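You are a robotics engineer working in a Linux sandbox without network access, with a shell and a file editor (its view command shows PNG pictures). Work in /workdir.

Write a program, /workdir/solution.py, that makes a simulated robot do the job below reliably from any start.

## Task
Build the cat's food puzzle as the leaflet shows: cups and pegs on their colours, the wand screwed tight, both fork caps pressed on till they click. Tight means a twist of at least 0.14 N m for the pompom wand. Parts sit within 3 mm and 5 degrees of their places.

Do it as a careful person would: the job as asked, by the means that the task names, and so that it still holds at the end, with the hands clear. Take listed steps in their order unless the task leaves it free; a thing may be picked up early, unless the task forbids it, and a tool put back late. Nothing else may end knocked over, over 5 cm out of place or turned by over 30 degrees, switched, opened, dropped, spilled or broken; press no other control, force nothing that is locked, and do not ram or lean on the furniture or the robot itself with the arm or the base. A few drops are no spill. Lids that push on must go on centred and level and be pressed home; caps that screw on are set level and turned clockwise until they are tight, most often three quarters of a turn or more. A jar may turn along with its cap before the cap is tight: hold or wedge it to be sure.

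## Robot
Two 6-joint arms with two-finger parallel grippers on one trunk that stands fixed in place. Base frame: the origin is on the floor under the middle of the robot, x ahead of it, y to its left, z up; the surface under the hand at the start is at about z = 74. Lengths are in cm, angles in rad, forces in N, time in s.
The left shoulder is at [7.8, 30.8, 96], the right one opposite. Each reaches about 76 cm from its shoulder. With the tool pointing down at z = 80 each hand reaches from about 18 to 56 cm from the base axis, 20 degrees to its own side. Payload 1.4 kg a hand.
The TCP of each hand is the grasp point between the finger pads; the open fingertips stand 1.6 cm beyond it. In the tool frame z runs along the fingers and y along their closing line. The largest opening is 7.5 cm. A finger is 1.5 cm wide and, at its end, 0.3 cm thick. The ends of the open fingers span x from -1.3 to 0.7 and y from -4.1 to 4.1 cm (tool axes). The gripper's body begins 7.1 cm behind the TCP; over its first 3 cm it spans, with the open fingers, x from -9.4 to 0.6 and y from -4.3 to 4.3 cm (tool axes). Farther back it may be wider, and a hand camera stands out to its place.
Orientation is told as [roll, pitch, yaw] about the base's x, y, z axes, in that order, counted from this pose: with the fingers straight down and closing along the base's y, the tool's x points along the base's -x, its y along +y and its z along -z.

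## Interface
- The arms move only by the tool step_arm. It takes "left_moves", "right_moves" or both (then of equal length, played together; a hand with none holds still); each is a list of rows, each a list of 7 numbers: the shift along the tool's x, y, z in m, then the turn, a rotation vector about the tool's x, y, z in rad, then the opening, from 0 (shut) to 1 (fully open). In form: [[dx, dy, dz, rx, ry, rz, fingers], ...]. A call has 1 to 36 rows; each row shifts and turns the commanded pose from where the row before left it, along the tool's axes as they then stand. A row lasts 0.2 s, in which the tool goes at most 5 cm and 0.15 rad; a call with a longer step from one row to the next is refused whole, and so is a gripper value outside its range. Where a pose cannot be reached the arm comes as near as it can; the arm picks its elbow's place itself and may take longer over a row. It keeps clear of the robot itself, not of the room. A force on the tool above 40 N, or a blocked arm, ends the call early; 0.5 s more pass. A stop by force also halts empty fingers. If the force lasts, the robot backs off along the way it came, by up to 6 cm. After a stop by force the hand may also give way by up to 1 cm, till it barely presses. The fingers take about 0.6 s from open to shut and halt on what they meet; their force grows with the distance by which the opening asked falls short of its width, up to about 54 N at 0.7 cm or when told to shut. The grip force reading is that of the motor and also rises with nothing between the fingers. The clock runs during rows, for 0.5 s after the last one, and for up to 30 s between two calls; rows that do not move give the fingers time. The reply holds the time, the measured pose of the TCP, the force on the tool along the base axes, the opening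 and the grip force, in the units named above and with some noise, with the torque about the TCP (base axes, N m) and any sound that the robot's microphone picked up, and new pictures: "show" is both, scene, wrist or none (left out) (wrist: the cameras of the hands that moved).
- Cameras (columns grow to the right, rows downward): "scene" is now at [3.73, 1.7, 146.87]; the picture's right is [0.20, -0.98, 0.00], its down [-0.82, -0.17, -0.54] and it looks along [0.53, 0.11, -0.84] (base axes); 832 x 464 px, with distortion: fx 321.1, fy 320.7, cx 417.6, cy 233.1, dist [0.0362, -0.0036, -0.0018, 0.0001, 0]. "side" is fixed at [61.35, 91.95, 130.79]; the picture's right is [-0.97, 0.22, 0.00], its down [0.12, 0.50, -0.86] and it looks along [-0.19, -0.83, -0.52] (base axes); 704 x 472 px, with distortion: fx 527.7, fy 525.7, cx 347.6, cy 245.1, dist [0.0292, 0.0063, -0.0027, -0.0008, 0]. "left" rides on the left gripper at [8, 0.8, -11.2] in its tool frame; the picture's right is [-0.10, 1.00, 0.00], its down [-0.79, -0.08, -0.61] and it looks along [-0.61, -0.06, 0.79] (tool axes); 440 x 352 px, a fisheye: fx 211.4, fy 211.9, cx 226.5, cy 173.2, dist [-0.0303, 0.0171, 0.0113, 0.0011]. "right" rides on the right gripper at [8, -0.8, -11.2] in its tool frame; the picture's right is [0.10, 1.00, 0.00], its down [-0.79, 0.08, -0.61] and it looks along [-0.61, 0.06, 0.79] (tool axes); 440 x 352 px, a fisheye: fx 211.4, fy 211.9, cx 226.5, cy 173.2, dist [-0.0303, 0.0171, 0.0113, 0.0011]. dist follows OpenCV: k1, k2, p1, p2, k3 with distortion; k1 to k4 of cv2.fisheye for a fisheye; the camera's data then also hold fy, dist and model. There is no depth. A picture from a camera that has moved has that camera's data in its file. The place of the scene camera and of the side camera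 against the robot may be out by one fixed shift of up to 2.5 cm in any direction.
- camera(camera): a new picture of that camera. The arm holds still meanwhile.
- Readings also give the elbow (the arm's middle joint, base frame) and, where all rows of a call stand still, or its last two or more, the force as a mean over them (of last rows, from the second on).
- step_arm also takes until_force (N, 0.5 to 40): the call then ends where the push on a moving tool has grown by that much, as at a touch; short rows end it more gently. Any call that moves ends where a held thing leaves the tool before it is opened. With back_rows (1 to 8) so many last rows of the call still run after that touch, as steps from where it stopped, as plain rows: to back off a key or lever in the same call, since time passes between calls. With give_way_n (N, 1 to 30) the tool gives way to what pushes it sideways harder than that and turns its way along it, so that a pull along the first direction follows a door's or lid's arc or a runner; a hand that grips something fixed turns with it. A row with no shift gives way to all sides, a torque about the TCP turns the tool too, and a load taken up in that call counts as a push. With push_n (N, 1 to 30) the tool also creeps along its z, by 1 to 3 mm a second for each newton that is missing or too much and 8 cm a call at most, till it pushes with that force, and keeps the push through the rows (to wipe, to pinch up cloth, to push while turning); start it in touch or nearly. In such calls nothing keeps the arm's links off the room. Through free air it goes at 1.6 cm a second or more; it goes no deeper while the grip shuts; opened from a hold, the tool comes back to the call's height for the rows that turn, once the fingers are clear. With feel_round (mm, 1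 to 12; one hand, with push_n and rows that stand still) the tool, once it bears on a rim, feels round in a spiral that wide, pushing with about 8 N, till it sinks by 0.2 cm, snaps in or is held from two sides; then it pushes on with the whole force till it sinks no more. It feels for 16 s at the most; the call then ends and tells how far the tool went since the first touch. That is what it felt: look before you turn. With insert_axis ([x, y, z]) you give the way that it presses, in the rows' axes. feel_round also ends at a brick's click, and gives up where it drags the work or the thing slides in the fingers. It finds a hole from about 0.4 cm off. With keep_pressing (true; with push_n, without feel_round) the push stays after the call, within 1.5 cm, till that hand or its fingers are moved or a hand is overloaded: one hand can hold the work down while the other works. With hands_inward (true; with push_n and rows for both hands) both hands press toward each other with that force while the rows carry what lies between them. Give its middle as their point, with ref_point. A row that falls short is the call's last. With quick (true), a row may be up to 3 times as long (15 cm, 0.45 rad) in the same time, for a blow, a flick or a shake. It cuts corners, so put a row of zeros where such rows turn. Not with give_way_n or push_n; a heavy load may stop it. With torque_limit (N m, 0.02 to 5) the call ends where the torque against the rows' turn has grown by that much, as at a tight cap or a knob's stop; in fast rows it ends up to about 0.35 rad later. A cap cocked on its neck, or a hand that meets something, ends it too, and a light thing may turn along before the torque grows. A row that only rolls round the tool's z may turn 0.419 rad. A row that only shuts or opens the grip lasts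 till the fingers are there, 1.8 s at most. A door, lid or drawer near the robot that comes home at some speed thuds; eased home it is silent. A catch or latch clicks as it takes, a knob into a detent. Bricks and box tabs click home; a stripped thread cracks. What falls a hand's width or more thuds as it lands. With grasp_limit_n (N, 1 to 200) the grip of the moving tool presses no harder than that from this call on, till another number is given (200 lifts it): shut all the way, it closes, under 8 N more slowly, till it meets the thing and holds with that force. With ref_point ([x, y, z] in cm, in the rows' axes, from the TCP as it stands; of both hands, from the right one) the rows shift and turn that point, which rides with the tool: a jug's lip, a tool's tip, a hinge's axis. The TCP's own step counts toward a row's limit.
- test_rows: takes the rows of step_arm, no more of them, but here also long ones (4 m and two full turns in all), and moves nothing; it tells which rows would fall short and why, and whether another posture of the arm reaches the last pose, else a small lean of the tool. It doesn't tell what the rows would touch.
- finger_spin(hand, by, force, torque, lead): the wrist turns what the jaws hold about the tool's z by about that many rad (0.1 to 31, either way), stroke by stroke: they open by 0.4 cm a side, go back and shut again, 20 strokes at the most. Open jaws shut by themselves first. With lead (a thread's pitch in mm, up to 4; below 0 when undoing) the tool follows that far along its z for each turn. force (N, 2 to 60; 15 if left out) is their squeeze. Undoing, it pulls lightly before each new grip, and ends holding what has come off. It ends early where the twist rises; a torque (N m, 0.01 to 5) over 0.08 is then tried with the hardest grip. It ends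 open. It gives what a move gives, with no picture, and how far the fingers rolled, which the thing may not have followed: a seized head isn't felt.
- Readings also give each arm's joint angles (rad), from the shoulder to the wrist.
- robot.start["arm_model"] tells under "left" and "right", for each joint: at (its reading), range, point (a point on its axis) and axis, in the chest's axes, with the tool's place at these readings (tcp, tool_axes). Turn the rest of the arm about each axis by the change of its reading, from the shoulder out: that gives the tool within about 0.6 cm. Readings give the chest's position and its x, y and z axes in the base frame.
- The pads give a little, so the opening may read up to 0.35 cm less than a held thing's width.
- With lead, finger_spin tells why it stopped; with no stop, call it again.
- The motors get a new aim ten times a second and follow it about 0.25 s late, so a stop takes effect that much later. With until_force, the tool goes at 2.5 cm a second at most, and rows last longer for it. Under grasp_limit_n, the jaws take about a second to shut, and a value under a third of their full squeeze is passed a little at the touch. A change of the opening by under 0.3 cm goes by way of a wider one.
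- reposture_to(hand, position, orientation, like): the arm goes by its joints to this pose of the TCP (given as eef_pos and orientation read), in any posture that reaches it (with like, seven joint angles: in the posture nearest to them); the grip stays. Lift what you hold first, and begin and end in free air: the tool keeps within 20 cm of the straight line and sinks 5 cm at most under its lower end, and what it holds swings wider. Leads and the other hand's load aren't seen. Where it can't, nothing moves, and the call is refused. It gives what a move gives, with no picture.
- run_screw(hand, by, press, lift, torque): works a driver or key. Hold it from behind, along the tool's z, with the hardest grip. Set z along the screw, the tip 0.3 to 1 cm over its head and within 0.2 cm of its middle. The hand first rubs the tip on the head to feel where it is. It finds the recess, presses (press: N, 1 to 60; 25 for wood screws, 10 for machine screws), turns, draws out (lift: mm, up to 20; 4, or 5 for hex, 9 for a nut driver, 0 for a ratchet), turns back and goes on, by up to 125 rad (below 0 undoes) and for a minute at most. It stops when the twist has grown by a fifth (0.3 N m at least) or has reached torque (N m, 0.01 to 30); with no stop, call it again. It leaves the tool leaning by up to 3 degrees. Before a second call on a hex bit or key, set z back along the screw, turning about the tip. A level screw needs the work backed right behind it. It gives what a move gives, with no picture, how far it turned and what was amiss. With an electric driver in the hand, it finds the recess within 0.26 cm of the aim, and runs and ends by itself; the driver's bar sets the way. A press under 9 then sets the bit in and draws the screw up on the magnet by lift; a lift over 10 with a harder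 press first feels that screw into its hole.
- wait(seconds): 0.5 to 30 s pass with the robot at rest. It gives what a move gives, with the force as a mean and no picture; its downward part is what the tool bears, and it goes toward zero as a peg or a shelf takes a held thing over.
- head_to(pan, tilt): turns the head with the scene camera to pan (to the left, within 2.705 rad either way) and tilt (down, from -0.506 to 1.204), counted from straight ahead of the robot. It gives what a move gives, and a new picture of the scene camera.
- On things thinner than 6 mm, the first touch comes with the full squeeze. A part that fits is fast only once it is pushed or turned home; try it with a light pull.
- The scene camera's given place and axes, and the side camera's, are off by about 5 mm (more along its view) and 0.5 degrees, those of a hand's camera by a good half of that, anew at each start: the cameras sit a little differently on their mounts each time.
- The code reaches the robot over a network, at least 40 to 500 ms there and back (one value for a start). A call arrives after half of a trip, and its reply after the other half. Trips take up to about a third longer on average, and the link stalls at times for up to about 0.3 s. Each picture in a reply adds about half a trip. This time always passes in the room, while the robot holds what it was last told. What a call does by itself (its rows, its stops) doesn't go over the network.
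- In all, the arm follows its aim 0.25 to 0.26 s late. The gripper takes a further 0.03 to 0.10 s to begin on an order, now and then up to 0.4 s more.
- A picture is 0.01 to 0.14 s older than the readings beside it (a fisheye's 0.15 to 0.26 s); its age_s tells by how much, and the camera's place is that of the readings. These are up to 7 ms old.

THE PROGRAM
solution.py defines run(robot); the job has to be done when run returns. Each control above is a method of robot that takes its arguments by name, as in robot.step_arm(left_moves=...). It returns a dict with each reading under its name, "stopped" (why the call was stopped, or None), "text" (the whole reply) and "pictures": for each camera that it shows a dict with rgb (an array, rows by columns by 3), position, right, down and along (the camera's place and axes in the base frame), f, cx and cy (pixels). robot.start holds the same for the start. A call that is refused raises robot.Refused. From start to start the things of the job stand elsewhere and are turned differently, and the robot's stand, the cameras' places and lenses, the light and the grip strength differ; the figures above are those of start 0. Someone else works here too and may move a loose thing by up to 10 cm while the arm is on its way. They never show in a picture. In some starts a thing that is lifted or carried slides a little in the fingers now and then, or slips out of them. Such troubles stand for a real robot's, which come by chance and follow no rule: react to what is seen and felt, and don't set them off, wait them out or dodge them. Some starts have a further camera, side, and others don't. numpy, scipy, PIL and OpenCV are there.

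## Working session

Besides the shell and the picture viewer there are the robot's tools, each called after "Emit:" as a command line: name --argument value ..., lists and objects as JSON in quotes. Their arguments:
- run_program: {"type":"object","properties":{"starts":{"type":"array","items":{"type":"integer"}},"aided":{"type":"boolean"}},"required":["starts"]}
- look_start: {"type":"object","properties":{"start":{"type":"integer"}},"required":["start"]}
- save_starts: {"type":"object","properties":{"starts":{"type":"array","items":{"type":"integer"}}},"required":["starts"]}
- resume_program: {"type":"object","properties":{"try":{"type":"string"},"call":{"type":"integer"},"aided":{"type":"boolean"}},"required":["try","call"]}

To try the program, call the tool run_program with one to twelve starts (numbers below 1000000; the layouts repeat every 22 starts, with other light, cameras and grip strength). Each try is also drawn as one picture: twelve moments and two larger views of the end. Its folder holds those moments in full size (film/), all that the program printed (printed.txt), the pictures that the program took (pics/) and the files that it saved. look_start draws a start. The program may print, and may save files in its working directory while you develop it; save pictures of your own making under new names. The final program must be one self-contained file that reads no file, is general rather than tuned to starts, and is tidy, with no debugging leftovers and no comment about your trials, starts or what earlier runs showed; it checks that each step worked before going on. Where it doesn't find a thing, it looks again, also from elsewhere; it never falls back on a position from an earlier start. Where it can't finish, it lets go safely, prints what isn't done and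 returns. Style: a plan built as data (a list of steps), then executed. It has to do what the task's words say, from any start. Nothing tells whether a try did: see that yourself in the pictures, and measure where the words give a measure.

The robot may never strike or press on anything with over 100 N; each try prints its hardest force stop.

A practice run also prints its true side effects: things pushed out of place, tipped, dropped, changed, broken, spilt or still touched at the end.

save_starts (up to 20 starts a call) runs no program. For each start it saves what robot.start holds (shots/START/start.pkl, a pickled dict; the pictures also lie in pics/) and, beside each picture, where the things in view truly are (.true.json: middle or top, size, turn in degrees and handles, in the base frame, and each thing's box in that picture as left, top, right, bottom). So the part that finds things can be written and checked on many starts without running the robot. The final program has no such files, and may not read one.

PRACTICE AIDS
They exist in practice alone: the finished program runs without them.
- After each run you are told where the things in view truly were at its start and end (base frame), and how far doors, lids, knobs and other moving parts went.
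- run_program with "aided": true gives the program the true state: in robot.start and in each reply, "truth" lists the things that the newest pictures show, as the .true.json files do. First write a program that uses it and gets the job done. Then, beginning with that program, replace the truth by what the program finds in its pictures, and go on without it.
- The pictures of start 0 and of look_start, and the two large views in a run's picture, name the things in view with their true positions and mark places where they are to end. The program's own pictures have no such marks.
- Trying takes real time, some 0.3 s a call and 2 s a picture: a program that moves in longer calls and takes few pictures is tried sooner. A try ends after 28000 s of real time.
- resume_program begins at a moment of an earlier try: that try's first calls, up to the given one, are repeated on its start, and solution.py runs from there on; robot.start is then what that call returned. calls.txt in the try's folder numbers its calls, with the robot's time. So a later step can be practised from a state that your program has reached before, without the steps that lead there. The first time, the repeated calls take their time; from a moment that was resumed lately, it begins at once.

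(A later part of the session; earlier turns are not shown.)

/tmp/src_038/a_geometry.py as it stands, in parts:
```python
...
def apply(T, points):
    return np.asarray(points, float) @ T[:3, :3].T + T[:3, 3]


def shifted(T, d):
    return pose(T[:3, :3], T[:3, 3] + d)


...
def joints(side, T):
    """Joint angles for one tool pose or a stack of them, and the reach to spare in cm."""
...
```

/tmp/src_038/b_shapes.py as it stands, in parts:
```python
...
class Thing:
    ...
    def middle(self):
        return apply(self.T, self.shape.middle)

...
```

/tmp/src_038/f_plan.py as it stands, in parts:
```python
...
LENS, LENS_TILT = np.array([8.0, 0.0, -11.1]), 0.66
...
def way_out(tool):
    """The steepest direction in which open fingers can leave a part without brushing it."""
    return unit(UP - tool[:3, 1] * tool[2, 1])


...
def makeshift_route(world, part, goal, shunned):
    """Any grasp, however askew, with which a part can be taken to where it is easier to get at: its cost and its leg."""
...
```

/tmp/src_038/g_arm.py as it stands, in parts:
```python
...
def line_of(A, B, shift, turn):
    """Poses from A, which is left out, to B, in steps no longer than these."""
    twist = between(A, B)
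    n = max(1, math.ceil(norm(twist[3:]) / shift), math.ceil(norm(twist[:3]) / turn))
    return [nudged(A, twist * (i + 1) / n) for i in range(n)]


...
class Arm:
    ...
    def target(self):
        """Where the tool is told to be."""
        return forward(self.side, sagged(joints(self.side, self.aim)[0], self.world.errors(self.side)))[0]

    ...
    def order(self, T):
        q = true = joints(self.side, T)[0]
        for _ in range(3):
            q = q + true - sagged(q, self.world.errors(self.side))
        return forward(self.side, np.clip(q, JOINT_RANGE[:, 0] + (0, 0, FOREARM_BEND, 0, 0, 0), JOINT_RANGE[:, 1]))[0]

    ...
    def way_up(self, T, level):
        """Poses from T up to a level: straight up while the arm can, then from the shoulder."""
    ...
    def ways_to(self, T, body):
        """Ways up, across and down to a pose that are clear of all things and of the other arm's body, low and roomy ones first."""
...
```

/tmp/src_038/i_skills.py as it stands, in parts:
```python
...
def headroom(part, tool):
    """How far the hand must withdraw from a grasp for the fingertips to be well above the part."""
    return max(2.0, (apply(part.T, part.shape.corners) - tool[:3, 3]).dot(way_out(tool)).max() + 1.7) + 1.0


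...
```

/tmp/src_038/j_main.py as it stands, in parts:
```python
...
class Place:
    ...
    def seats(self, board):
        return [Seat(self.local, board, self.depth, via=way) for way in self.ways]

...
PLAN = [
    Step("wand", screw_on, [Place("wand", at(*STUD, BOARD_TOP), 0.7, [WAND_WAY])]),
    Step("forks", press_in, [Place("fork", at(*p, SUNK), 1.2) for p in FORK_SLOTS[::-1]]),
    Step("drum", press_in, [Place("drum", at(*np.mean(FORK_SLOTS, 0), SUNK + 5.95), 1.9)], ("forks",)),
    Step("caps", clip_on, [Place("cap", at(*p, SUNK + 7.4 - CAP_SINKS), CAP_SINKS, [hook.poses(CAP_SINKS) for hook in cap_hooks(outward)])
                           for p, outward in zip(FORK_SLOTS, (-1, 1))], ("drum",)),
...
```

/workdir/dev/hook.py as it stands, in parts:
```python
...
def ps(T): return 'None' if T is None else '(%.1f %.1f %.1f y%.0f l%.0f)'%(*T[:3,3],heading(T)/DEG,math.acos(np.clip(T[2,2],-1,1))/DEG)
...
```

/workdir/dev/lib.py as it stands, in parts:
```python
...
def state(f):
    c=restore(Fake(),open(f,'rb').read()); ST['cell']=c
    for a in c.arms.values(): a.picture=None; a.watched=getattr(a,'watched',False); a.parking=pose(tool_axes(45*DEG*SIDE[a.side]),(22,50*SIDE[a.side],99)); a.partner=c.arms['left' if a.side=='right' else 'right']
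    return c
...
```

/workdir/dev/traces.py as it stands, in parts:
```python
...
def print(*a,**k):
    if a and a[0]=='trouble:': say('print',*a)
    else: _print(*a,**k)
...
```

```bash
cd /workdir && W=260 ./lf 038_start104 705 710; grep -a -B1 -A3 'passed its limit' runs/037_start82/say.txt | cut -c1-260; cat > /tmp/t.py <<'EOF'
exec(open('/workdir/dev/lib.py').read())
c=state('/workdir/runs/038_start104/st/0267.pkl'); w=c.world
part=[p for p in w.parts if p.kind=='cap' and not p.fitted][0]
seat=PLAN[3].places[1].seats(w.board)[0]
cost,legs=makeshift_route(w,part,seat,c.shunned); leg=legs[0]; arm=c.arms['left']; G=leg.grasp.G
back = headroom(part, part.T @ G) * way_out(part.T @ G)
above = shifted(part.T @ G, back)
above = arm.way_up(above, above[2, 3] + part.middle[2] + 8 - apply(above, LENS)[2])[-1]
way=next(arm.ways_to(above,[]))
start,aims=arm.target(),[arm.aim]
for end in way:
    for T in line_of(start,end,3.5,3.5/30): aims+=line_of(aims[-1],arm.order(T),4.8,.14)
    start=end
for i,A in enumerate(aims): print(i,ps(A),joints('left',A)[0],'%.2f'%joints('left',A)[1])
EOF
python3 /tmp/t.py
```

```text
 705 = find_missing 
 705 carry_out ======== wand
 705 carry_out ======== forks
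 705 carry_out ======== drum
 705 carry_out ======== caps
 705 = next_carry black cap at (71.6 57.0 74.0 y-14 l0) left g-1 t54 w4.3 -> board(-2.6 5.0 7.8 y0 l0) 
 705 pick cap
 706 ~ step_arm stopped in row 20 (left hand): the arm was blocked; the commanded pose is now the measured one
 706 recover !!!! Trouble: the arm was stopped on its way
 706 print trouble: the arm was stopped on its way
 707 ~ reposture_to stopped (left hand): the force on the tool passed its limit at 40 N (the readings are from after the stop); the commanded pose is now the measured one
 709 = find_missing 
 709 = next_carry none
 709 recover !!!! Trouble: no way to get at a part for the caps
 709 print trouble: no way to get at a part for the caps
 710 = find_missing 
 710 = next_carry none
 710 recover !!!! Trouble: no way to get at a part for the caps
 710 print trouble: no way to get at a part for the caps
 628 1743s    = sits_home False [21.8 -13.5 0.9]d [4.2 6.8 -0.1]mm
 634 1770s      ~ step_arm stopped in row 20 (right hand): the force on the tool passed its limit at 58 N (the readings are from after the stop); the commanded pose is now the measured one
 634 1770s   recover !!!! Trouble: the arm was stopped on its way
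 634 1770s    print trouble: the arm was stopped on its way
 635 1772s   set_down tilt 20 view 0.31 -0.05 room 8.5 gap 1.5
--
 698 1942s   pick cup
 700 1962s     ~ step_arm stopped in row 31 (left hand): the force on the tool passed its limit at 40 N (the readings are from after the stop); the commanded pose is now the measured one
 700 1962s   recover !!!! Trouble: the arm was stopped on its way
 700 1962s    print trouble: the arm was stopped on its way
 703 1968s    = find_missing 
0 (34.1 11.7 87.4 y166 l166) [0.55 0.26 1.95 0.7  1.6  0.3 ] 17.75
1 (34.0 11.8 89.2 y166 l166) [0.55 0.23 1.91 0.77 1.6  0.3 ] 16.91
2 (37.0 11.8 89.5 y168 l164) [0.51 0.28 1.84 0.75 1.6  0.29] 15.57
3 (40.0 12.2 89.7 y170 l162) [0.46 0.33 1.76 0.72 1.6  0.27] 14.28
4 (42.9 12.7 89.9 y172 l159) [0.42 0.38 1.69 0.7  1.59 0.26] 13.03
5 (45.9 13.6 90.1 y174 l157) [0.37 0.43 1.62 0.68 1.59 0.24] 11.84
6 (48.7 14.6 90.3 y176 l154) [0.33 0.48 1.55 0.66 1.59 0.23] 10.69
7 (51.6 15.9 90.5 y177 l152) [0.28 0.53 1.48 0.64 1.58 0.21] 9.60
8 (54.3 17.5 90.7 y179 l149) [0.24 0.58 1.41 0.62 1.58 0.2 ] 8.56
9 (56.9 19.3 90.8 y-179 l147) [0.19 0.63 1.34 0.59 1.58 0.18] 7.57
10 (59.4 21.3 90.9 y-177 l144) [0.15 0.68 1.27 0.57 1.57 0.17] 6.64
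11 (61.7 23.5 91.1 y-175 l142) [0.1  0.73 1.19 0.55 1.57 0.15] 5.77
12 (63.9 25.9 91.2 y-173 l140) [0.06 0.78 1.12 0.53 1.57 0.14] 4.95
13 (65.8 28.5 91.3 y-171 l137) [0.01 0.83 1.05 0.51 1.56 0.12] 4.20
14 (67.6 31.2 91.4 y-170 l135) [-0.03  0.88  0.98  0.49  1.56  0.11] 3.50
15 (69.1 34.1 91.5 y-168 l132) [-0.08  0.93  0.91  0.46  1.56  0.09] 2.87
16 (70.5 37.1 91.6 y-166 l130) [-0.12  0.98  0.84  0.44  1.55  0.08] 2.29
17 (71.5 40.3 91.7 y-165 l127) [-0.16  1.03  0.77  0.42  1.55  0.06] 1.78
18 (72.4 43.5 91.8 y-164 l125) [-0.21  1.08  0.7   0.4   1.55  0.04] 1.34
19 (72.9 46.8 91.9 y-162 l122) [-0.25  1.13  0.63  0.38  1.54  0.03] 0.95
20 (73.3 50.2 92.0 y-161 l120) [-0.3   1.18  0.55  0.36  1.54  0.01] 0.63
21 (73.3 53.5 92.1 y-160 l118) [-0.34  1.23  0.48  0.33  1.54 -0.  ] 0.38
22 (73.1 56.9 92.2 y-160 l115) [-0.39  1.28  0.41  0.31  1.53 -0.02] 0.19
23 (72.9 56.8 89.7 y-160 l117) [-0.39  1.32  0.41  0.31  1.53 -0.02] 0.19
24 (72.7 56.7 87.3 y-160 l119) [-0.39  1.35  0.41  0.31  1.53 -0.02] 0.19
25 (72.3 56.6 84.8 y-159 l121) [-0.39  1.39  0.41  0.31  1.53 -0.02] 0.19
```

```bash
cd /workdir && ls runs/038_start104/pics | grep -E '^(26|27|70)' | tr '\n' ' '; python3 - <<'EOF'
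import cv2,glob,numpy as np
fs=['runs/038_start104/film/06_776s.png']+sorted(glob.glob('runs/038_start104/pics/26[89]_*.png'))+['runs/038_start104/pics/000_side.png']
print(fs)
ims=[cv2.imread(f) for f in fs]; ims=[cv2.resize(i,None,fx=480/i.shape[0],fy=480/i.shape[0]) for i in ims]
cv2.imwrite('v/a.png',np.hstack(ims))
EOF
```

```text
260_right.json 260_right.png 261_left.json 261_left.png 266_left.json 266_left.png 271_left.json 271_left.png 276_left.json 276_left.png 277_left.json 277_left.png 701_right.json 701_right.png 703_left.json 703_left.png 706_right.json 706_right.png 707_left.json 707_left.png ['runs/038_start104/film/06_776s.png', 'runs/038_start104/pics/000_side.png']
```

View /workdir/v/a.png

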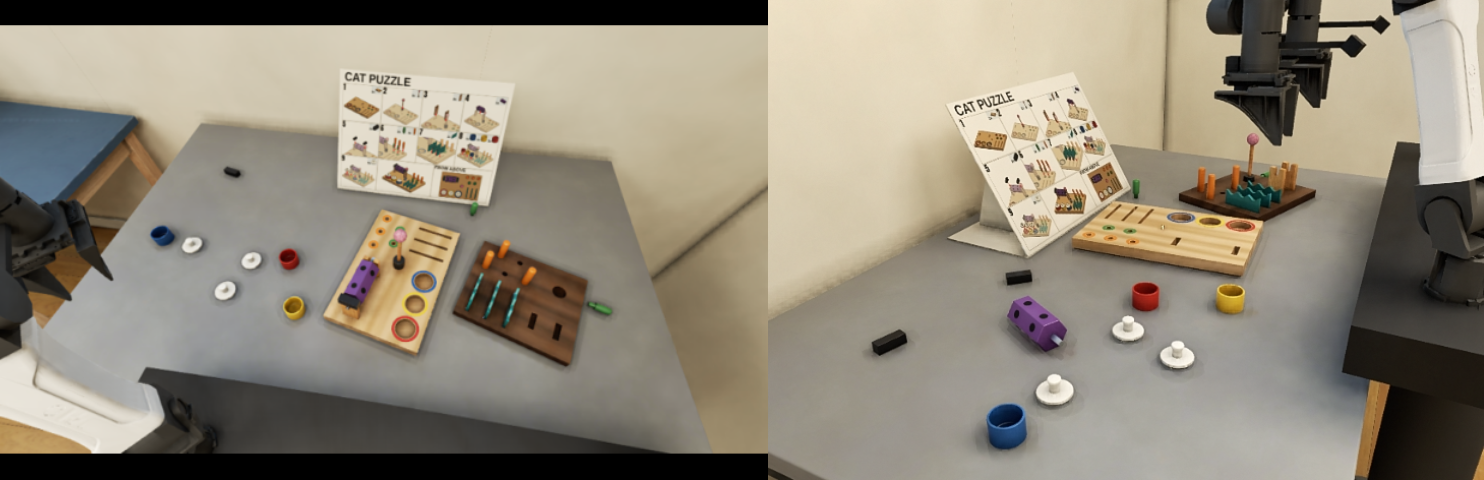

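```bash
cd /workdir && W=230 ./lf 038_start105 255 300 'look [lr]|dn ' | head -50; echo; W=200 ./lf 038_start97 425 500 'dn ' | head -80
```

```text
 255 bear [0.1 0.0 0.1]d [1.5 -0.6 -1.6]mm lag [-4.2 -2.43 -8.93] F [-0.7 -1.0 12.8] Tq [0.05 0.07 -0.01] w 1.43 57.7 
 255 = sits_home True [0.1 0.0 0.1]d [1.5 -0.6 -1.6]mm
 255 let_go 
 259 = still_there True 0.61 off [0.4 -0.4 0.6]d [0.1 0.6 -1.5]mm
 259 = next_carry green short peg at (77.7 -11.3 74.0 y0 l0) right g-1 t66 w2.3 -> board(11.4 3.6 1.2 y0 l0) 
 259 pick short peg
 262 = spot 0.87 moved [0.0 0.0 0.0]d [4.4 2.1 -4.7]mm
 266 = reach_in miss [-0.2 -0.1 -0.1]d [-0.3 0.4 1.0]mm
 269 mv lag [-2.68 -1.27 -4.22] F [-1.2 -0.2 0.1] Tq [0.01 0.0 0.01] w 1.43 58.4 
 270 picked lag [-0.67 -1.35 3.21] F [-0.9 0.1 -0.2] Tq [0.01 0.0 0.01] w 1.42 58.1 
 270 hand_over right
 270 = best_meeting inf None
 270 recover !!!! Trouble: the short peg can't be handed over
 270 print trouble: the short peg can't be handed over
 270 shed 
 273 ~ step_arm stopped in row 5 (right hand): the held thing left the tool; the commanded pose is now the measured one
 274 ~ step_arm heard: thud thud
 274 recover !!!! Trouble: the short peg slipped out of the fingers
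 274 print trouble: the short peg slipped out of the fingers
 278 search short peg

 425 = look r good 176 bias [-0.1 -0.0 0.1]d [0.0 -0.4 -0.4]mm
 425 = look_at_load 31/34 22/32 moved [0.5 -0.4 0.1]d [1.5 2.3 -1.6]mm
 427 = look l good 185 bias [0.1 -0.0 -0.1]d [-0.3 0.3 -0.2]mm
 428 = look r good 137 bias [-0.2 0.0 -0.0]d [0.4 -1.1 -0.5]mm
 428 = look_at_load 33/37 2/29 moved [-0.8 0.6 0.0]d [-0.9 -1.5 0.6]mm
 430 = hover [-0.0 -0.0 0.2]d [-0.6 -0.0 14.5]mm
 435 = sink_straight [0.2 -0.1 0.1]d [0.2 0.7 1.0]mm F9
 436 bear [0.3 -0.2 -0.0]d [1.5 0.9 0.4]mm lag [-5.92 -3.15 -6.38] F [-1.0 -3.3 13.9] Tq [-0.01 0.06 0.06] w 1.45 52.9 
 436 = sits_home True [0.3 -0.2 -0.0]d [1.5 0.9 0.4]mm
 436 let_go 
 440 = look l good 179 bias [0.2 -0.0 -0.1]d [-0.1 0.4 -0.2]mm
 440 = look r good 180 bias [-0.2 0.0 0.2]d [-0.7 -0.2 -0.6]mm
 440 = still_there True 0.61 off [0.1 -0.1 -1.4]d [-0.1 0.1 -0.0]mm
 440 carry_out ======== fences
 440 = next_carry teal fence at (40.9 -22.0 74.4 y-101 l0) right g3 t10 w0.6 -> board(6.6 -4.8 1.2 y0 l0) 
 440 pick fence
 444 = look r good 163 bias [-0.0 0.0 -0.1]d [-0.2 -0.3 -0.2]mm
 444 = spot 0.45 moved [0.0 0.0 0.1]d [-0.2 -0.0 -0.0]mm
 446 = reach_in miss [-0.0 -0.0 0.1]d [1.0 0.3 -0.1]mm
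 447 = look r good 136 bias [-0.0 0.1 -0.2]d [-0.2 -1.4 -0.5]mm
 448 mv lag [-2.49 0.97 -0.17] F [-0.9 -0.7 1.1] Tq [-0.02 0.08 0.0] w 0.53 53.4 
 449 picked lag [-2.84 2.65 1.36] F [0.2 0.3 -1.1] Tq [-0.02 -0.03 0.01] w 0.53 52.8 
 449 press_in tilt 10 view 0.06 -0.74 room 5.2 gap 0.5
 455 = ask_to_watch far 30 along 0.90 cpu 9.5
 455 LOOKFAIL left the board is not where it was
 456 = look r good 386 bias [-0.2 0.0 0.1]d [0.0 -0.6 -2.2]mm
 456 = look_at_load 15/45 moved [-3.6 0.0 0.0]d [0.1 -1.4 0.6]mm
 458 = look r good 362 bias [-0.2 0.0 0.1]d [0.1 -0.6 -2.8]mm
 458 = look_at_load 20/47 moved [-1.6 0.4 -0.4]d [0.1 -0.7 0.6]mm
 459 = hover [0.3 -0.0 0.0]d [-0.6 0.3 14.9]mm
 462 = sink_straight [0.0 0.1 0.1]d [0.0 0.3 11.0]mm F5
 463 bear [-0.5 -0.3 -0.2]d [0.9 -1.1 10.9]mm lag [-2.98 0.17 -2.99] F [0.6 1.1 3.2] Tq [0.1 0.01 0.0] w 0.53 53.4 
 464 bear [-0.2 0.2 -0.2]d [-0.1 -0.3 11.0]mm lag [-3.35 0.12 -3.3 ] F [-1.3 -1.4 1.7] Tq [0.04 0.01 0.01] w 0.53 53.4 
 465 bear [-0.6 -0.5 -0.1]d [1.0 -2.5 11.0]mm lag [-2.61 0.46 -3.12] F [1.6 0.6 5.5] Tq [0.17 0.05 0.01] w 0.53 52.9 
 466 bear [-0.4 0.2 -0.1]d [-0.8 3.1 10.0]mm lag [-3.7 0.2 -2.1] F [-1.3 -0.5 0.0] Tq [0.02 0.0 -0.02] w 0.53 52.7 
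 467 bear [0.9 -0.6 -0.1]d [1.7 0.3 6.6]mm lag [-1.65 4.97 0.17] F [1.6 0.8 0.1] Tq [-0.03 0.0 0.0] w 0.53 53.0 
 467 = rub_in [0.9 -0.6 -0.1]d [1.7 0.3 6.6]mm F0
 468 bear [0.0 -0.0 -0.2]d [1.5 1.9 3.4]mm lag [-5.75 -0.21 -5.99] F [0.3 2.8 9.3] Tq [-0.41 0.09 -0.01] w 0.53 52.9 
 469 bear [-0.3 0.1 -0.3]d [1.0 2.6 2.9]mm lag [-5.93 -0.91 -8.64] F [0.0 2.1 11.5] Tq [-0.52 0.08 -0.02] w 0.53 52.4 
 470 = look r good 362 bias [-0.4 -0.3 -0.0]d [1.1 0.7 -1.1]mm
 470 = look_at_load 16/41 moved [-1.8 0.2 0.4]d [-0.4 -0.1 0.3]mm
 470 = sits_home False [1.7 0.5 0.0]d [0.2 1.6 4.7]mm
 472 press_in tilt 17 view 0.06 -0.81 room 7.9 gap 0.3
 473 = ask_to_watch far 30 along 0.89 cpu 1.2
 474 LOOKFAIL left the board is not where it was
 475 = look r good 403 bias [-0.2 -0.0 0.0]d [0.0 -0.5 -1.9]mm
 475 = look_at_load 20/47 moved [0.5 0.1 -0.1]d [-0.0 1.6 0.2]mm
 480 = look r good 384 bias [-0.5 -0.4 -0.2]d [2.0 -0.5 -0.4]mm
 480 = look_at_load 18/42 moved [0.7 -0.4 -0.0]d [0.1 1.8 1.0]mm
 480 = settle off 0.49 room 7.6 
 480 = hover [-0.3 0.9 -0.4]d [-2.6 -1.7 19.2]mm
 483 = sink_straight [-0.8 0.5 -0.1]d [-2.8 -3.9 14.9]mm F19
 484 bear [-1.6 -0.2 0.2]d [-1.8 -5.3 14.9]mm lag [-8.97 -4.84 -13.46] F [0.0 0.5 18.5] Tq [-0.32 0.0 0.01] w 0.53 53.0 
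 485 bear [-2.0 0.7 0.2]d [-2.6 -4.7 14.8]mm lag [-10.19 -7.65 -13.27] F [-1.7 -3.3 16.2] Tq [0.28 0.0 -0.04] w 0.53 52.8 
 486 bear [-2.5 0.6 0.5]d [-2.3 -5.0 15.1]mm lag [-11.02 -8.32 -13.48] F [0.2 1.4 17.7] Tq [-0.45 0.05 0.0] w 0.53 53.3 
 487 bear [-3.6 0.8 0.6]d [-2.6 -3.0 14.9]mm lag [-12.55 -13.19 -12.9 ] F [-0.9 -0.8 12.4] Tq [0.21 -0.02 -0.03] w 0.53 53.7 
 488 bear [-3.7 0.5 0.5]d [-0.7 -5.9 15.1]mm lag [-11.78 -11.97 -13.38] F [0.9 0.7 15.2] Tq [0.06 -0.01 -0.04] w 0.53 53.2 
 489 bear [-4.6 1.2 0.9]d [-1.9 -0.8 15.2]mm lag [-13.36 -17.92 -12.99] F [-1.4 3.1 11.6] Tq [-0.39 0.02 0.02] w 0.53 52.5 
 489 = rub_in [-4.6 1.2 0.9]d [-1.9 -0.8 15.2]mm F12
 493 = ask_to_watch far 30 along 0.90 cpu 0.9
 494 LOOKFAIL left the board is not where it was
 495 = look r good 409 bias [-0.2 -0.0 -0.1]d [0.9 -1.3 -1.9]mm
 495 = look_at_load 23/44 moved [0.8 0.1 -0.3]d [-0.4 1.8 0.8]mm
 498 = settle off 0.45 room 7.5 | [-2. -3. 21.] F[-1. -2. 5.] | [-4. 0. -5.] F[-0. -1. 9.] | [-6. -3. -8.] F[-1. -3. 9.]
 499 = look r good 398 bias [-0.2 -0.3 -0.3]d [2.1 -0.7 -0.7]mm
 499 = look_at_load 27/41 moved [-2.1 -0.0 -0.0]d [0.0 0.1 1.3]mm
 499 = settle off 0.72 room 7.5 
 499 recover !!!! Trouble: the fence can't be brought over its place
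 499 print trouble: the fence can't be brought over its place
 500 set_down tilt 17 view 0.06 -0.82 room 7.3 gap 1.2
```

```bash
cd /workdir && ls runs/038_start97/o | grep lookfail | head -3; python3 - <<'EOF'
import cv2,glob,numpy as np
fs=[sorted(glob.glob('runs/038_start97/o/*lookfail*'))[i] for i in (0,4)]+glob.glob('runs/038_start96/o/*lookfail*')+glob.glob('runs/038_start105/o/*lookfail*')[:1]
ims=[cv2.imread(f) for f in fs]
cv2.imwrite('v/a.png',np.vstack([np.hstack(ims[:2]),np.hstack(ims[2:])]))
EOF
```

```text
0455_lookfail.jpg
0474_lookfail.jpg
0494_lookfail.jpg
```

View /workdir/v/a.png

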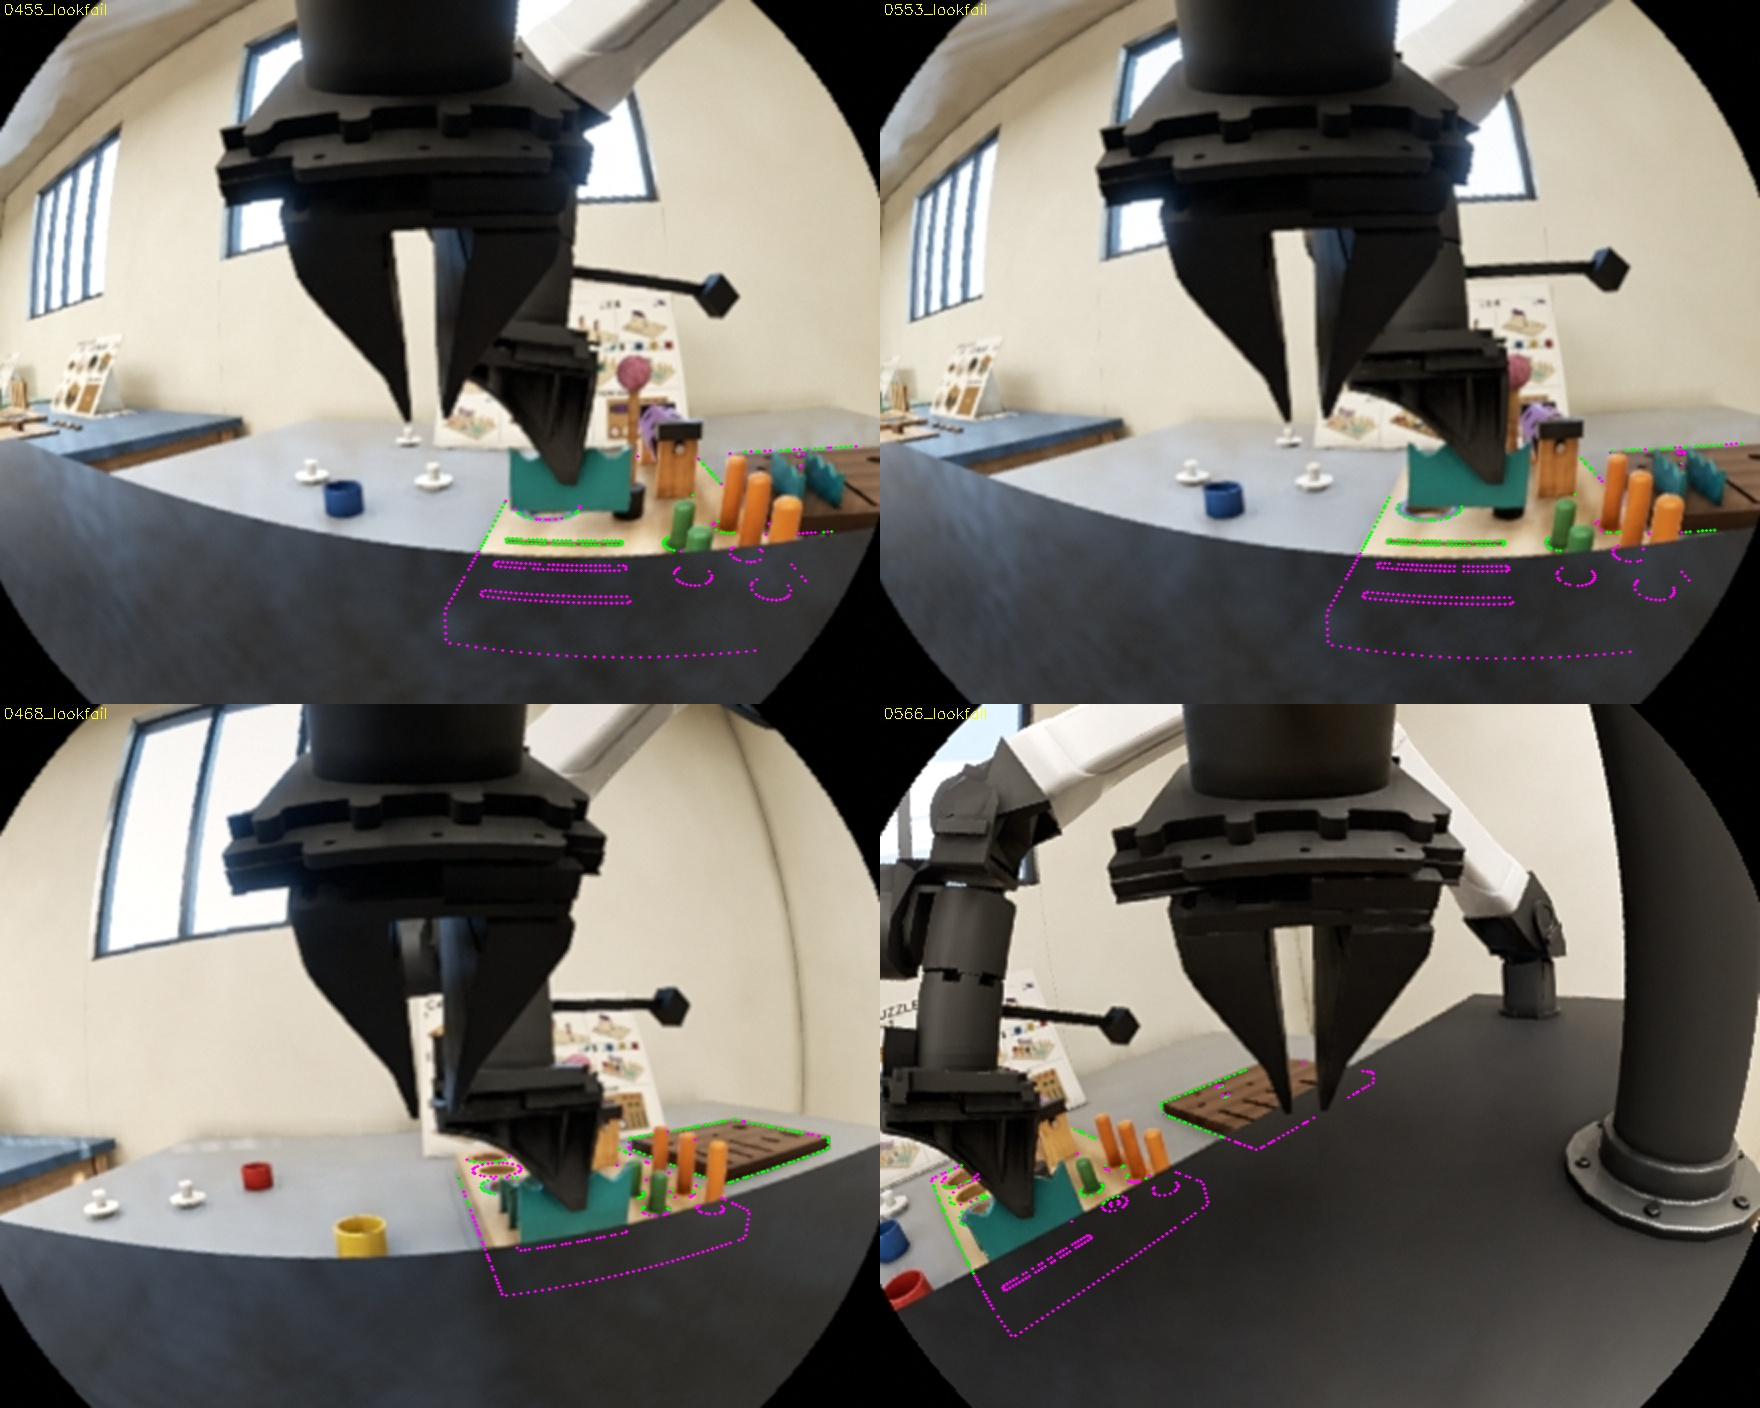

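```bash
cd /workdir && cat src/c_vision.py; grep -n -A12 'TRUNK' src/b_shapes.py | head -40
```

```text
# ----------------------------------------------------------------------------- pictures

TONE_AXES = np.array([[0.707, 0.408, 0.26], [-0.707, 0.408, 0.26], [0.0, -0.816, 0.26]])
BLUR = 0.3
SHADOW = 2.0


class View:
    """One picture with its lens, the camera's pose as told (given) and as it is believed to be (T), and the robot's parts that may show."""

    def __init__(self, picture):
        self.hands = []
        self.rgb = np.asarray(picture["rgb"])
        self.image = self.rgb.astype(np.float32)
        U, _, V = np.linalg.svd(np.array([picture["right"], picture["down"], picture["along"]], float).T)
        self.given = pose(U @ V, picture["position"])
        self.T = self.given.copy()
        self.f = np.array([picture["f"], picture.get("fy", picture["f"])], float)
        self.centre = np.array([picture["cx"], picture["cy"]], float)
        self.k = np.r_[np.asarray(picture.get("dist", ()), float), np.zeros(5)][:5]
        self.fisheye = picture.get("model") == "fisheye"
        self.size = np.array(self.rgb.shape[1::-1])
        self.tones = tone(cv2.GaussianBlur(self.image, (0, 0), 0.9)).astype(np.float32)

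    @property
    def eye(self):
        return self.T[:3, 3]

    def project(self, points):
        Q, k = (np.asarray(points, float) - self.eye) @ self.T[:3, :3], self.k
        if self.fisheye:
            r = np.hypot(Q[..., 0], Q[..., 1]) + 1e-9
            t = np.arctan2(r, Q[..., 2])
            s = t * t
            flat = Q[..., :2] * (t * (1 + s * (k[0] + s * (k[1] + s * (k[2] + s * k[3])))) / r)[..., None]
        else:
            depth = np.maximum(Q[..., 2], 1e-3)
            x, y = np.clip(Q[..., 0] / depth, -2, 2), np.clip(Q[..., 1] / depth, -2, 2)
            s = x * x + y * y
            d = 1 + s * (k[0] + s * (k[1] + s * k[4]))
            flat = np.stack([x * d + 2 * k[2] * x * y + k[3] * (s + 2 * x * x),
                             y * d + k[2] * (s + 2 * y * y) + 2 * k[3] * x * y], -1)
        return flat * self.f + self.centre

    def rays(self, pixels):
        m, k = (np.asarray(pixels, float) - self.centre) / self.f, self.k
        if self.fisheye:
            d = np.linalg.norm(m, axis=-1, keepdims=True) + 1e-9
            t = d
            for _ in range(6):
                s = t * t
                t = d / (1 + s * (k[0] + s * (k[1] + s * (k[2] + s * k[3]))))
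            local = np.concatenate([m / d * np.sin(t), np.cos(t)], -1)
        else:
            m = cv2.undistortPoints(m.reshape(-1, 1, 2), np.eye(3), k).reshape(m.shape)
            local = unit(np.concatenate([m, np.ones(m.shape[:-1] + (1,))], -1))
        return local @ self.T[:3, :3].T

    def on_level(self, pixels, z):
        d = self.rays(pixels)
        return self.eye + d * ((z - self.eye[2]) / np.minimum(d[..., 2], -1e-3))[..., None]

    def shows(self, pixels, border=4):
        inside = ((pixels > border) & (pixels < self.size - 1 - border)).all(-1)
        return inside & (np.linalg.norm(pixels - self.centre, axis=-1) < 226 - border) if self.fisheye else inside

    def sample(self, pixels, image=None, how=cv2.INTER_CUBIC):
        image = self.image if image is None else image
        grid = pixels.reshape(-1, pixels.shape[-2], 2).astype(np.float32)
        values = cv2.remap(image, grid, None, how, borderMode=cv2.BORDER_REPLICATE)
        return values.reshape(pixels.shape[:-1] + image.shape[2:])


def tone(rgb):
    """Log colour as two hue axes and a brightness axis. Differences of tones don't depend on the light's colour."""
    return np.log(np.clip(rgb, 0, 255) + 10.0) @ TONE_AXES


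def lying_fork(thing):
    """Whether this is a fork that lies: its lit face then looks like the board, and its shaded sides tell where it is."""
    return thing.kind == "fork" and abs(thing.T[2, 2]) < 0.7


def cast(eye, rays, things, swell=0.0):
    """For each ray: how far off it meets the first thing, that thing's index (-1: none) and its colour."""
    far = np.where(rays[:, 2] < -1e-3, (TABLE - eye[2]) / np.minimum(rays[:, 2], -1e-3), 1e4)
    hit = np.full(len(rays), -1)
    colour = np.tile(np.array(COLOURS["table"], float), (len(rays), 1))
    for i, thing in enumerate(things):
        pad = swell if thing.vague else 0.0
        start, d = apply(inv(thing.T), eye), rays @ thing.T[:3, :3]
        for solid in thing.shape.solids:
            to = solid.middle - start
            near = np.flatnonzero(d @ to > math.sqrt(max(to @ to - (solid.radius + pad) ** 2, 0)) - 1e-6 - (norm(to) < solid.radius + pad) * 1e3)
            if not len(near):
                continue
            slope = d[near] @ solid.planes[:, :3].T
            t = -(solid.planes[:, :3] @ start + solid.planes[:, 3] - pad) / np.where(abs(slope) < 1e-9, 1e-9, slope)
            face = np.arange(len(near)), np.where(slope < 0, t, -1e9).argmax(1)
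            enter, leave = t[face], np.where(slope >= 0, t, 1e9).min(1)
            first = (enter < leave) & (enter > 0) & (enter < far[near]) & ((slope[face] < -GRAZING) | thing.vague)
            near = near[first]
            far[near], hit[near], colour[near] = enter[first], i, COLOURS[solid.colour or thing.colour]
            if lying_fork(thing):
                colour[near[solid.planes[face[1][first], :3] @ thing.T[2, :3] > 0.7]] = COLOURS["fork top"]
        if thing.shape.patches:
            on = hit == i
            colour[on] = thing.shape.painted(start + d[on] * far[on, None], colour[on])
    return far, hit, colour


@dataclass
class Outline:
    """Points on a thing's visible edges (in its own frame), the edges' normals in a picture and the tone step across them."""
    view: View
    thing: Thing
    points: np.ndarray
    normals: np.ndarray
    steps: np.ndarray
    pixels: np.ndarray = None
    found: np.ndarray = None
    like: np.ndarray = None

    def misses(self):
        return np.sum((self.view.project(apply(self.thing.T, self.points)) - self.pixels) * self.normals, 1)

    def agreeing(self, within=0.9):
        return self.found & (abs(self.misses()) < within) if len(self.points) else np.zeros(0, bool)


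def outline(view, thing, things):
    """What should show of a thing's silhouette and markings among all the things.

    A small thing shades what is right behind it; where its hue stands out, the hue alone tells its edge there."""
    local, tangent, outward, marked = thing.shape.edges(apply(inv(thing.T), view.eye), lying_fork(thing))
    R = thing.T[:3, :3]
    points = apply(thing.T, local)
    pixels = view.project(points)
    along = view.project(points + 0.02 * tangent @ R.T) - pixels
    normals = unit(along[:, ::-1] * [1, -1])
    normals *= np.sign(np.sum(normals * (view.project(points + 0.02 * outward @ R.T) - pixels), 1))[:, None]
    keep = view.shows(pixels) & ((points - view.eye) @ view.T[:3, 2] > 1)
    cell = np.c_[np.floor(pixels / 2.5), np.round(np.arctan2(normals[:, 1], normals[:, 0]) / 1.6)]
    keep = np.flatnonzero(keep)[np.unique(cell[keep], axis=0, return_index=True)[1]]
    local, points, pixels, normals, marked = local[keep], points[keep], pixels[keep], normals[keep], marked[keep]
    if not len(local):
        return Outline(view, thing, local, normals, marked, pixels, np.zeros(0, bool))
    things = [thing] + [t for t in (*things, *view.hands) if t is not thing]
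    rays = view.rays(pixels + np.array([0, -1.2, 2.0])[:, None, None] * normals)
    far, hit, colour = (a.reshape((3, -1) + a.shape[1:]) for a in cast(view.eye, rays.reshape(-1, 3), things, 0.25))
    vague = np.array([t.vague for t in things] + [False])[hit]
    depth = np.linalg.norm(points - view.eye, axis=1)
    plain = ~marked.any(1)
    steps = np.where(plain[:, None], tone(colour[1]) - tone(colour[2]), marked)
    if thing.shape.radius < 8:
        shaded = plain & (hit[2] != 0) & (far[2] < depth + SHADOW)
        steps[shaded, 2] = np.where(np.linalg.norm(steps[shaded, :2], axis=1) > 0.33, 0.0, steps[shaded, 2] + 0.2)
    keep = (far[0] > depth - 0.25) & (hit[1] == 0) & ~vague[2] & (np.linalg.norm(steps, axis=1) > 0.09)
    keep &= np.where(plain, (hit[2] <= 0) | (far[2] > depth - 0.8), hit[2] == 0)
    return Outline(view, thing, local[keep], normals[keep], steps[keep], pixels[keep], np.zeros(keep.sum(), bool))


def likeness(seen, wanted):
    """How well tone steps in the picture match the wanted ones, from 0 to about 1. A wanted step of 0 may be any."""
    seen, size = seen * (wanted != 0), np.linalg.norm(wanted, axis=-1)
    along = np.sum(seen * wanted, -1) / size
    return np.clip(along / np.minimum(0.7 * size, 0.35), 0, 1.3) * np.clip(along / (np.linalg.norm(seen, axis=-1) + 0.02), 0, 1) ** 2


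def match(line, reach):
    """Moves each of an outline's pixels across its edge, by up to reach, to where the picture shows that edge."""
    if not len(line.points):
        return line
    s = np.arange(-reach - 2.5, reach + 2.51, 0.5)
    across = line.pixels[:, None] + s[:, None] * line.normals[:, None]
    side = (line.normals[:, ::-1] * [1, -1])[:, None]
    profile = np.clip(sum(line.view.sample(across + k * side) for k in (-0.8, 0, 0.8)) / 3, 0, 255)
    tones = tone(profile)
    step = tones[:, :-6] - tones[:, 6:]
    like = likeness(step, line.steps[:, None])
    strength = np.linalg.norm(step, axis=-1)
    score = like * (0.7 + 0.3 * strength / (strength.max(1, keepdims=True) + 1e-6)) * np.exp(-0.5 * (s[3:-3] / (0.9 * reach)) ** 2)
    rows, j = np.arange(len(score)), score.argmax(1)
    slope = -gaussian_filter1d(np.einsum("nsc,nc->ns", profile, profile[rows, j] - profile[rows, j + 6]), 1.3, axis=1, order=1)
    near = np.clip(j[:, None] + 3 + np.arange(-3, 4), 1, len(s) - 2)
    k = near[rows, slope[rows[:, None], near].argmax(1)]
    a, b, c = slope[rows, k - 1], slope[rows, k], slope[rows, k + 1]
    offset = s[k] + 0.5 * np.clip(0.5 * (a - c) / (a - 2 * b + c - 1e-12), -1, 1)
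    line.pixels = line.pixels + offset[:, None] * line.normals
    line.like = np.minimum(like[rows, j], 1)
    line.found = (line.like > 0.28) & (b >= a) & (b >= c)
    return line


def seek(lines, about, spread, tries=1500, rounds=4):
    """Searches for the twist of a thing about a point that lays its outlines best on their pictures.

    The columns of spread are the twists it may take, each as long as is likely. Returns their weights and the score."""
    best, score, dice = np.zeros(spread.shape[1]), 0.0, np.random.default_rng(0)
    samples = [(line, dice.permutation(len(line.points))[:150 // len(lines)]) for line in lines if len(line.points) >= 6]
    for k in range(rounds if samples else 0):
        weights = np.vstack([best, best + dice.normal(size=(tries, len(best))) * 1.2 * 0.4**k])
        twists, gap, likes = weights @ spread.T, max(1.3, 2.6 - 0.5 * k), []
        turns = Rotation.from_rotvec(twists[:, :3]).as_matrix().transpose(0, 2, 1)
        for line, some in samples:
            view = line.view
            pixels = view.project(about + (apply(line.thing.T, line.points[some]) - about) @ turns + twists[:, None, 3:])
            inside, outside = (view.sample(pixels + s * gap * line.normals[some], view.tones, cv2.INTER_LINEAR) for s in (-1, 1))
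            likes.append(likeness(inside - outside, line.steps[some]) * view.shows(pixels))
        scores = np.hstack(likes).mean(1) - 0.003 * np.sum(weights**2, 1)
        best, score = weights[scores.argmax()], scores.max()
    return best, score


def levers(line, about):
    """How each miss of an outline grows with a twist of its thing about a point."""
    points = apply(line.thing.T, line.points)
    here = line.view.project(points)
    pull = np.stack([np.sum((line.view.project(points + 0.01 * e) - here) * line.normals, 1) for e in np.eye(3)], 1) / 0.01
    return np.c_[np.cross(points - about, pull), pull]


def trust(line, reach):
    """Weights of an outline's points in a fit: those far off count little, and many count as fewer."""
    scale = max(0.45, reach / 5)
    return line.found / (1 + (line.misses() / scale) ** 2) ** 1.5 / (scale**2 * max(1.5, math.sqrt(line.found.sum()) / 5))


def fit(views, thing, things, freedom, reaches=(6, 4, 2.5, 2)):
    """Fits a thing's pose to pictures. The columns of freedom are the twists it may take, each as long as is likely.

    Blur makes a thing look a little stouter or slimmer than it is, so that is fitted along."""
    start, x = thing.T, np.zeros(freedom.shape[1] + 1)
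    for reach in reaches:
        lines = [match(outline(view, thing, things), reach) for view in views]
        for _ in range(4):
            H, g = np.eye(len(x)), x.copy()
            for line in lines:
                if len(line.points):
                    J, w = np.c_[levers(line, thing.T[:3, 3]) @ freedom, np.full(len(line.points), BLUR)], trust(line, reach)
                    H += J.T @ (J * w[:, None])
                    g += J.T @ (w * (line.misses() + BLUR * x[-1]))
            x = x - np.linalg.solve(H, g)
            thing.T = nudged(start, freedom @ x[:-1])


def support(views, thing, things):
    """How many points of a thing's outline the pictures bear out, and how many should show."""
    lines = [match(outline(view, thing, things), 2) for view in views]
    good = sum(np.sum(line.found * np.sqrt(line.like) * np.exp(-0.5 * line.misses() ** 2)) for line in lines if len(line.points))
    return good, sum(len(line.points) for line in lines)


def shown_well(views, thing, things, doubt=3):
    """How well the pictures bear out a thing at its pose, from 0 to about 1. With more doubt, a few points count for less."""
    good, shown = support(views, thing, things)
    return good / (shown + doubt) if shown >= 8 else 0.0


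202:TRUNK = Thing("trunk", Shape([box((-20, 16.5), 44, (TABLE, 85.6), spacing=9)]
203-                             + [lathe([(7.6, 85), (7.6, 102)], n=12, T=at(6, 30 * s, 0)) for s in (-1, 1)]), "robot", np.eye(4), True, 1.2)
204-
205-
206-def gripper(tool, width, vague=True, berth=0.0):
207-    """The fingers and the palm, as things that show in the hand's own camera."""
208-    jaws = [Thing("finger", shapes[s], "robot", tool @ at(0, s * width / 2, 0), vague or shapes is KNUCKLES, berth)
209-            for shapes in (FINGERS, KNUCKLES) for s in (-1, 1)]
210-    return jaws + [Thing("palm", PALM, "robot", tool, True, berth)]
211-
212-
213-def whole_hand(tool, width, berth):
214-    return gripper(tool, width, berth=berth) + [Thing("wrist", WRIST, "robot", tool, True, 1.7 * berth)]
```

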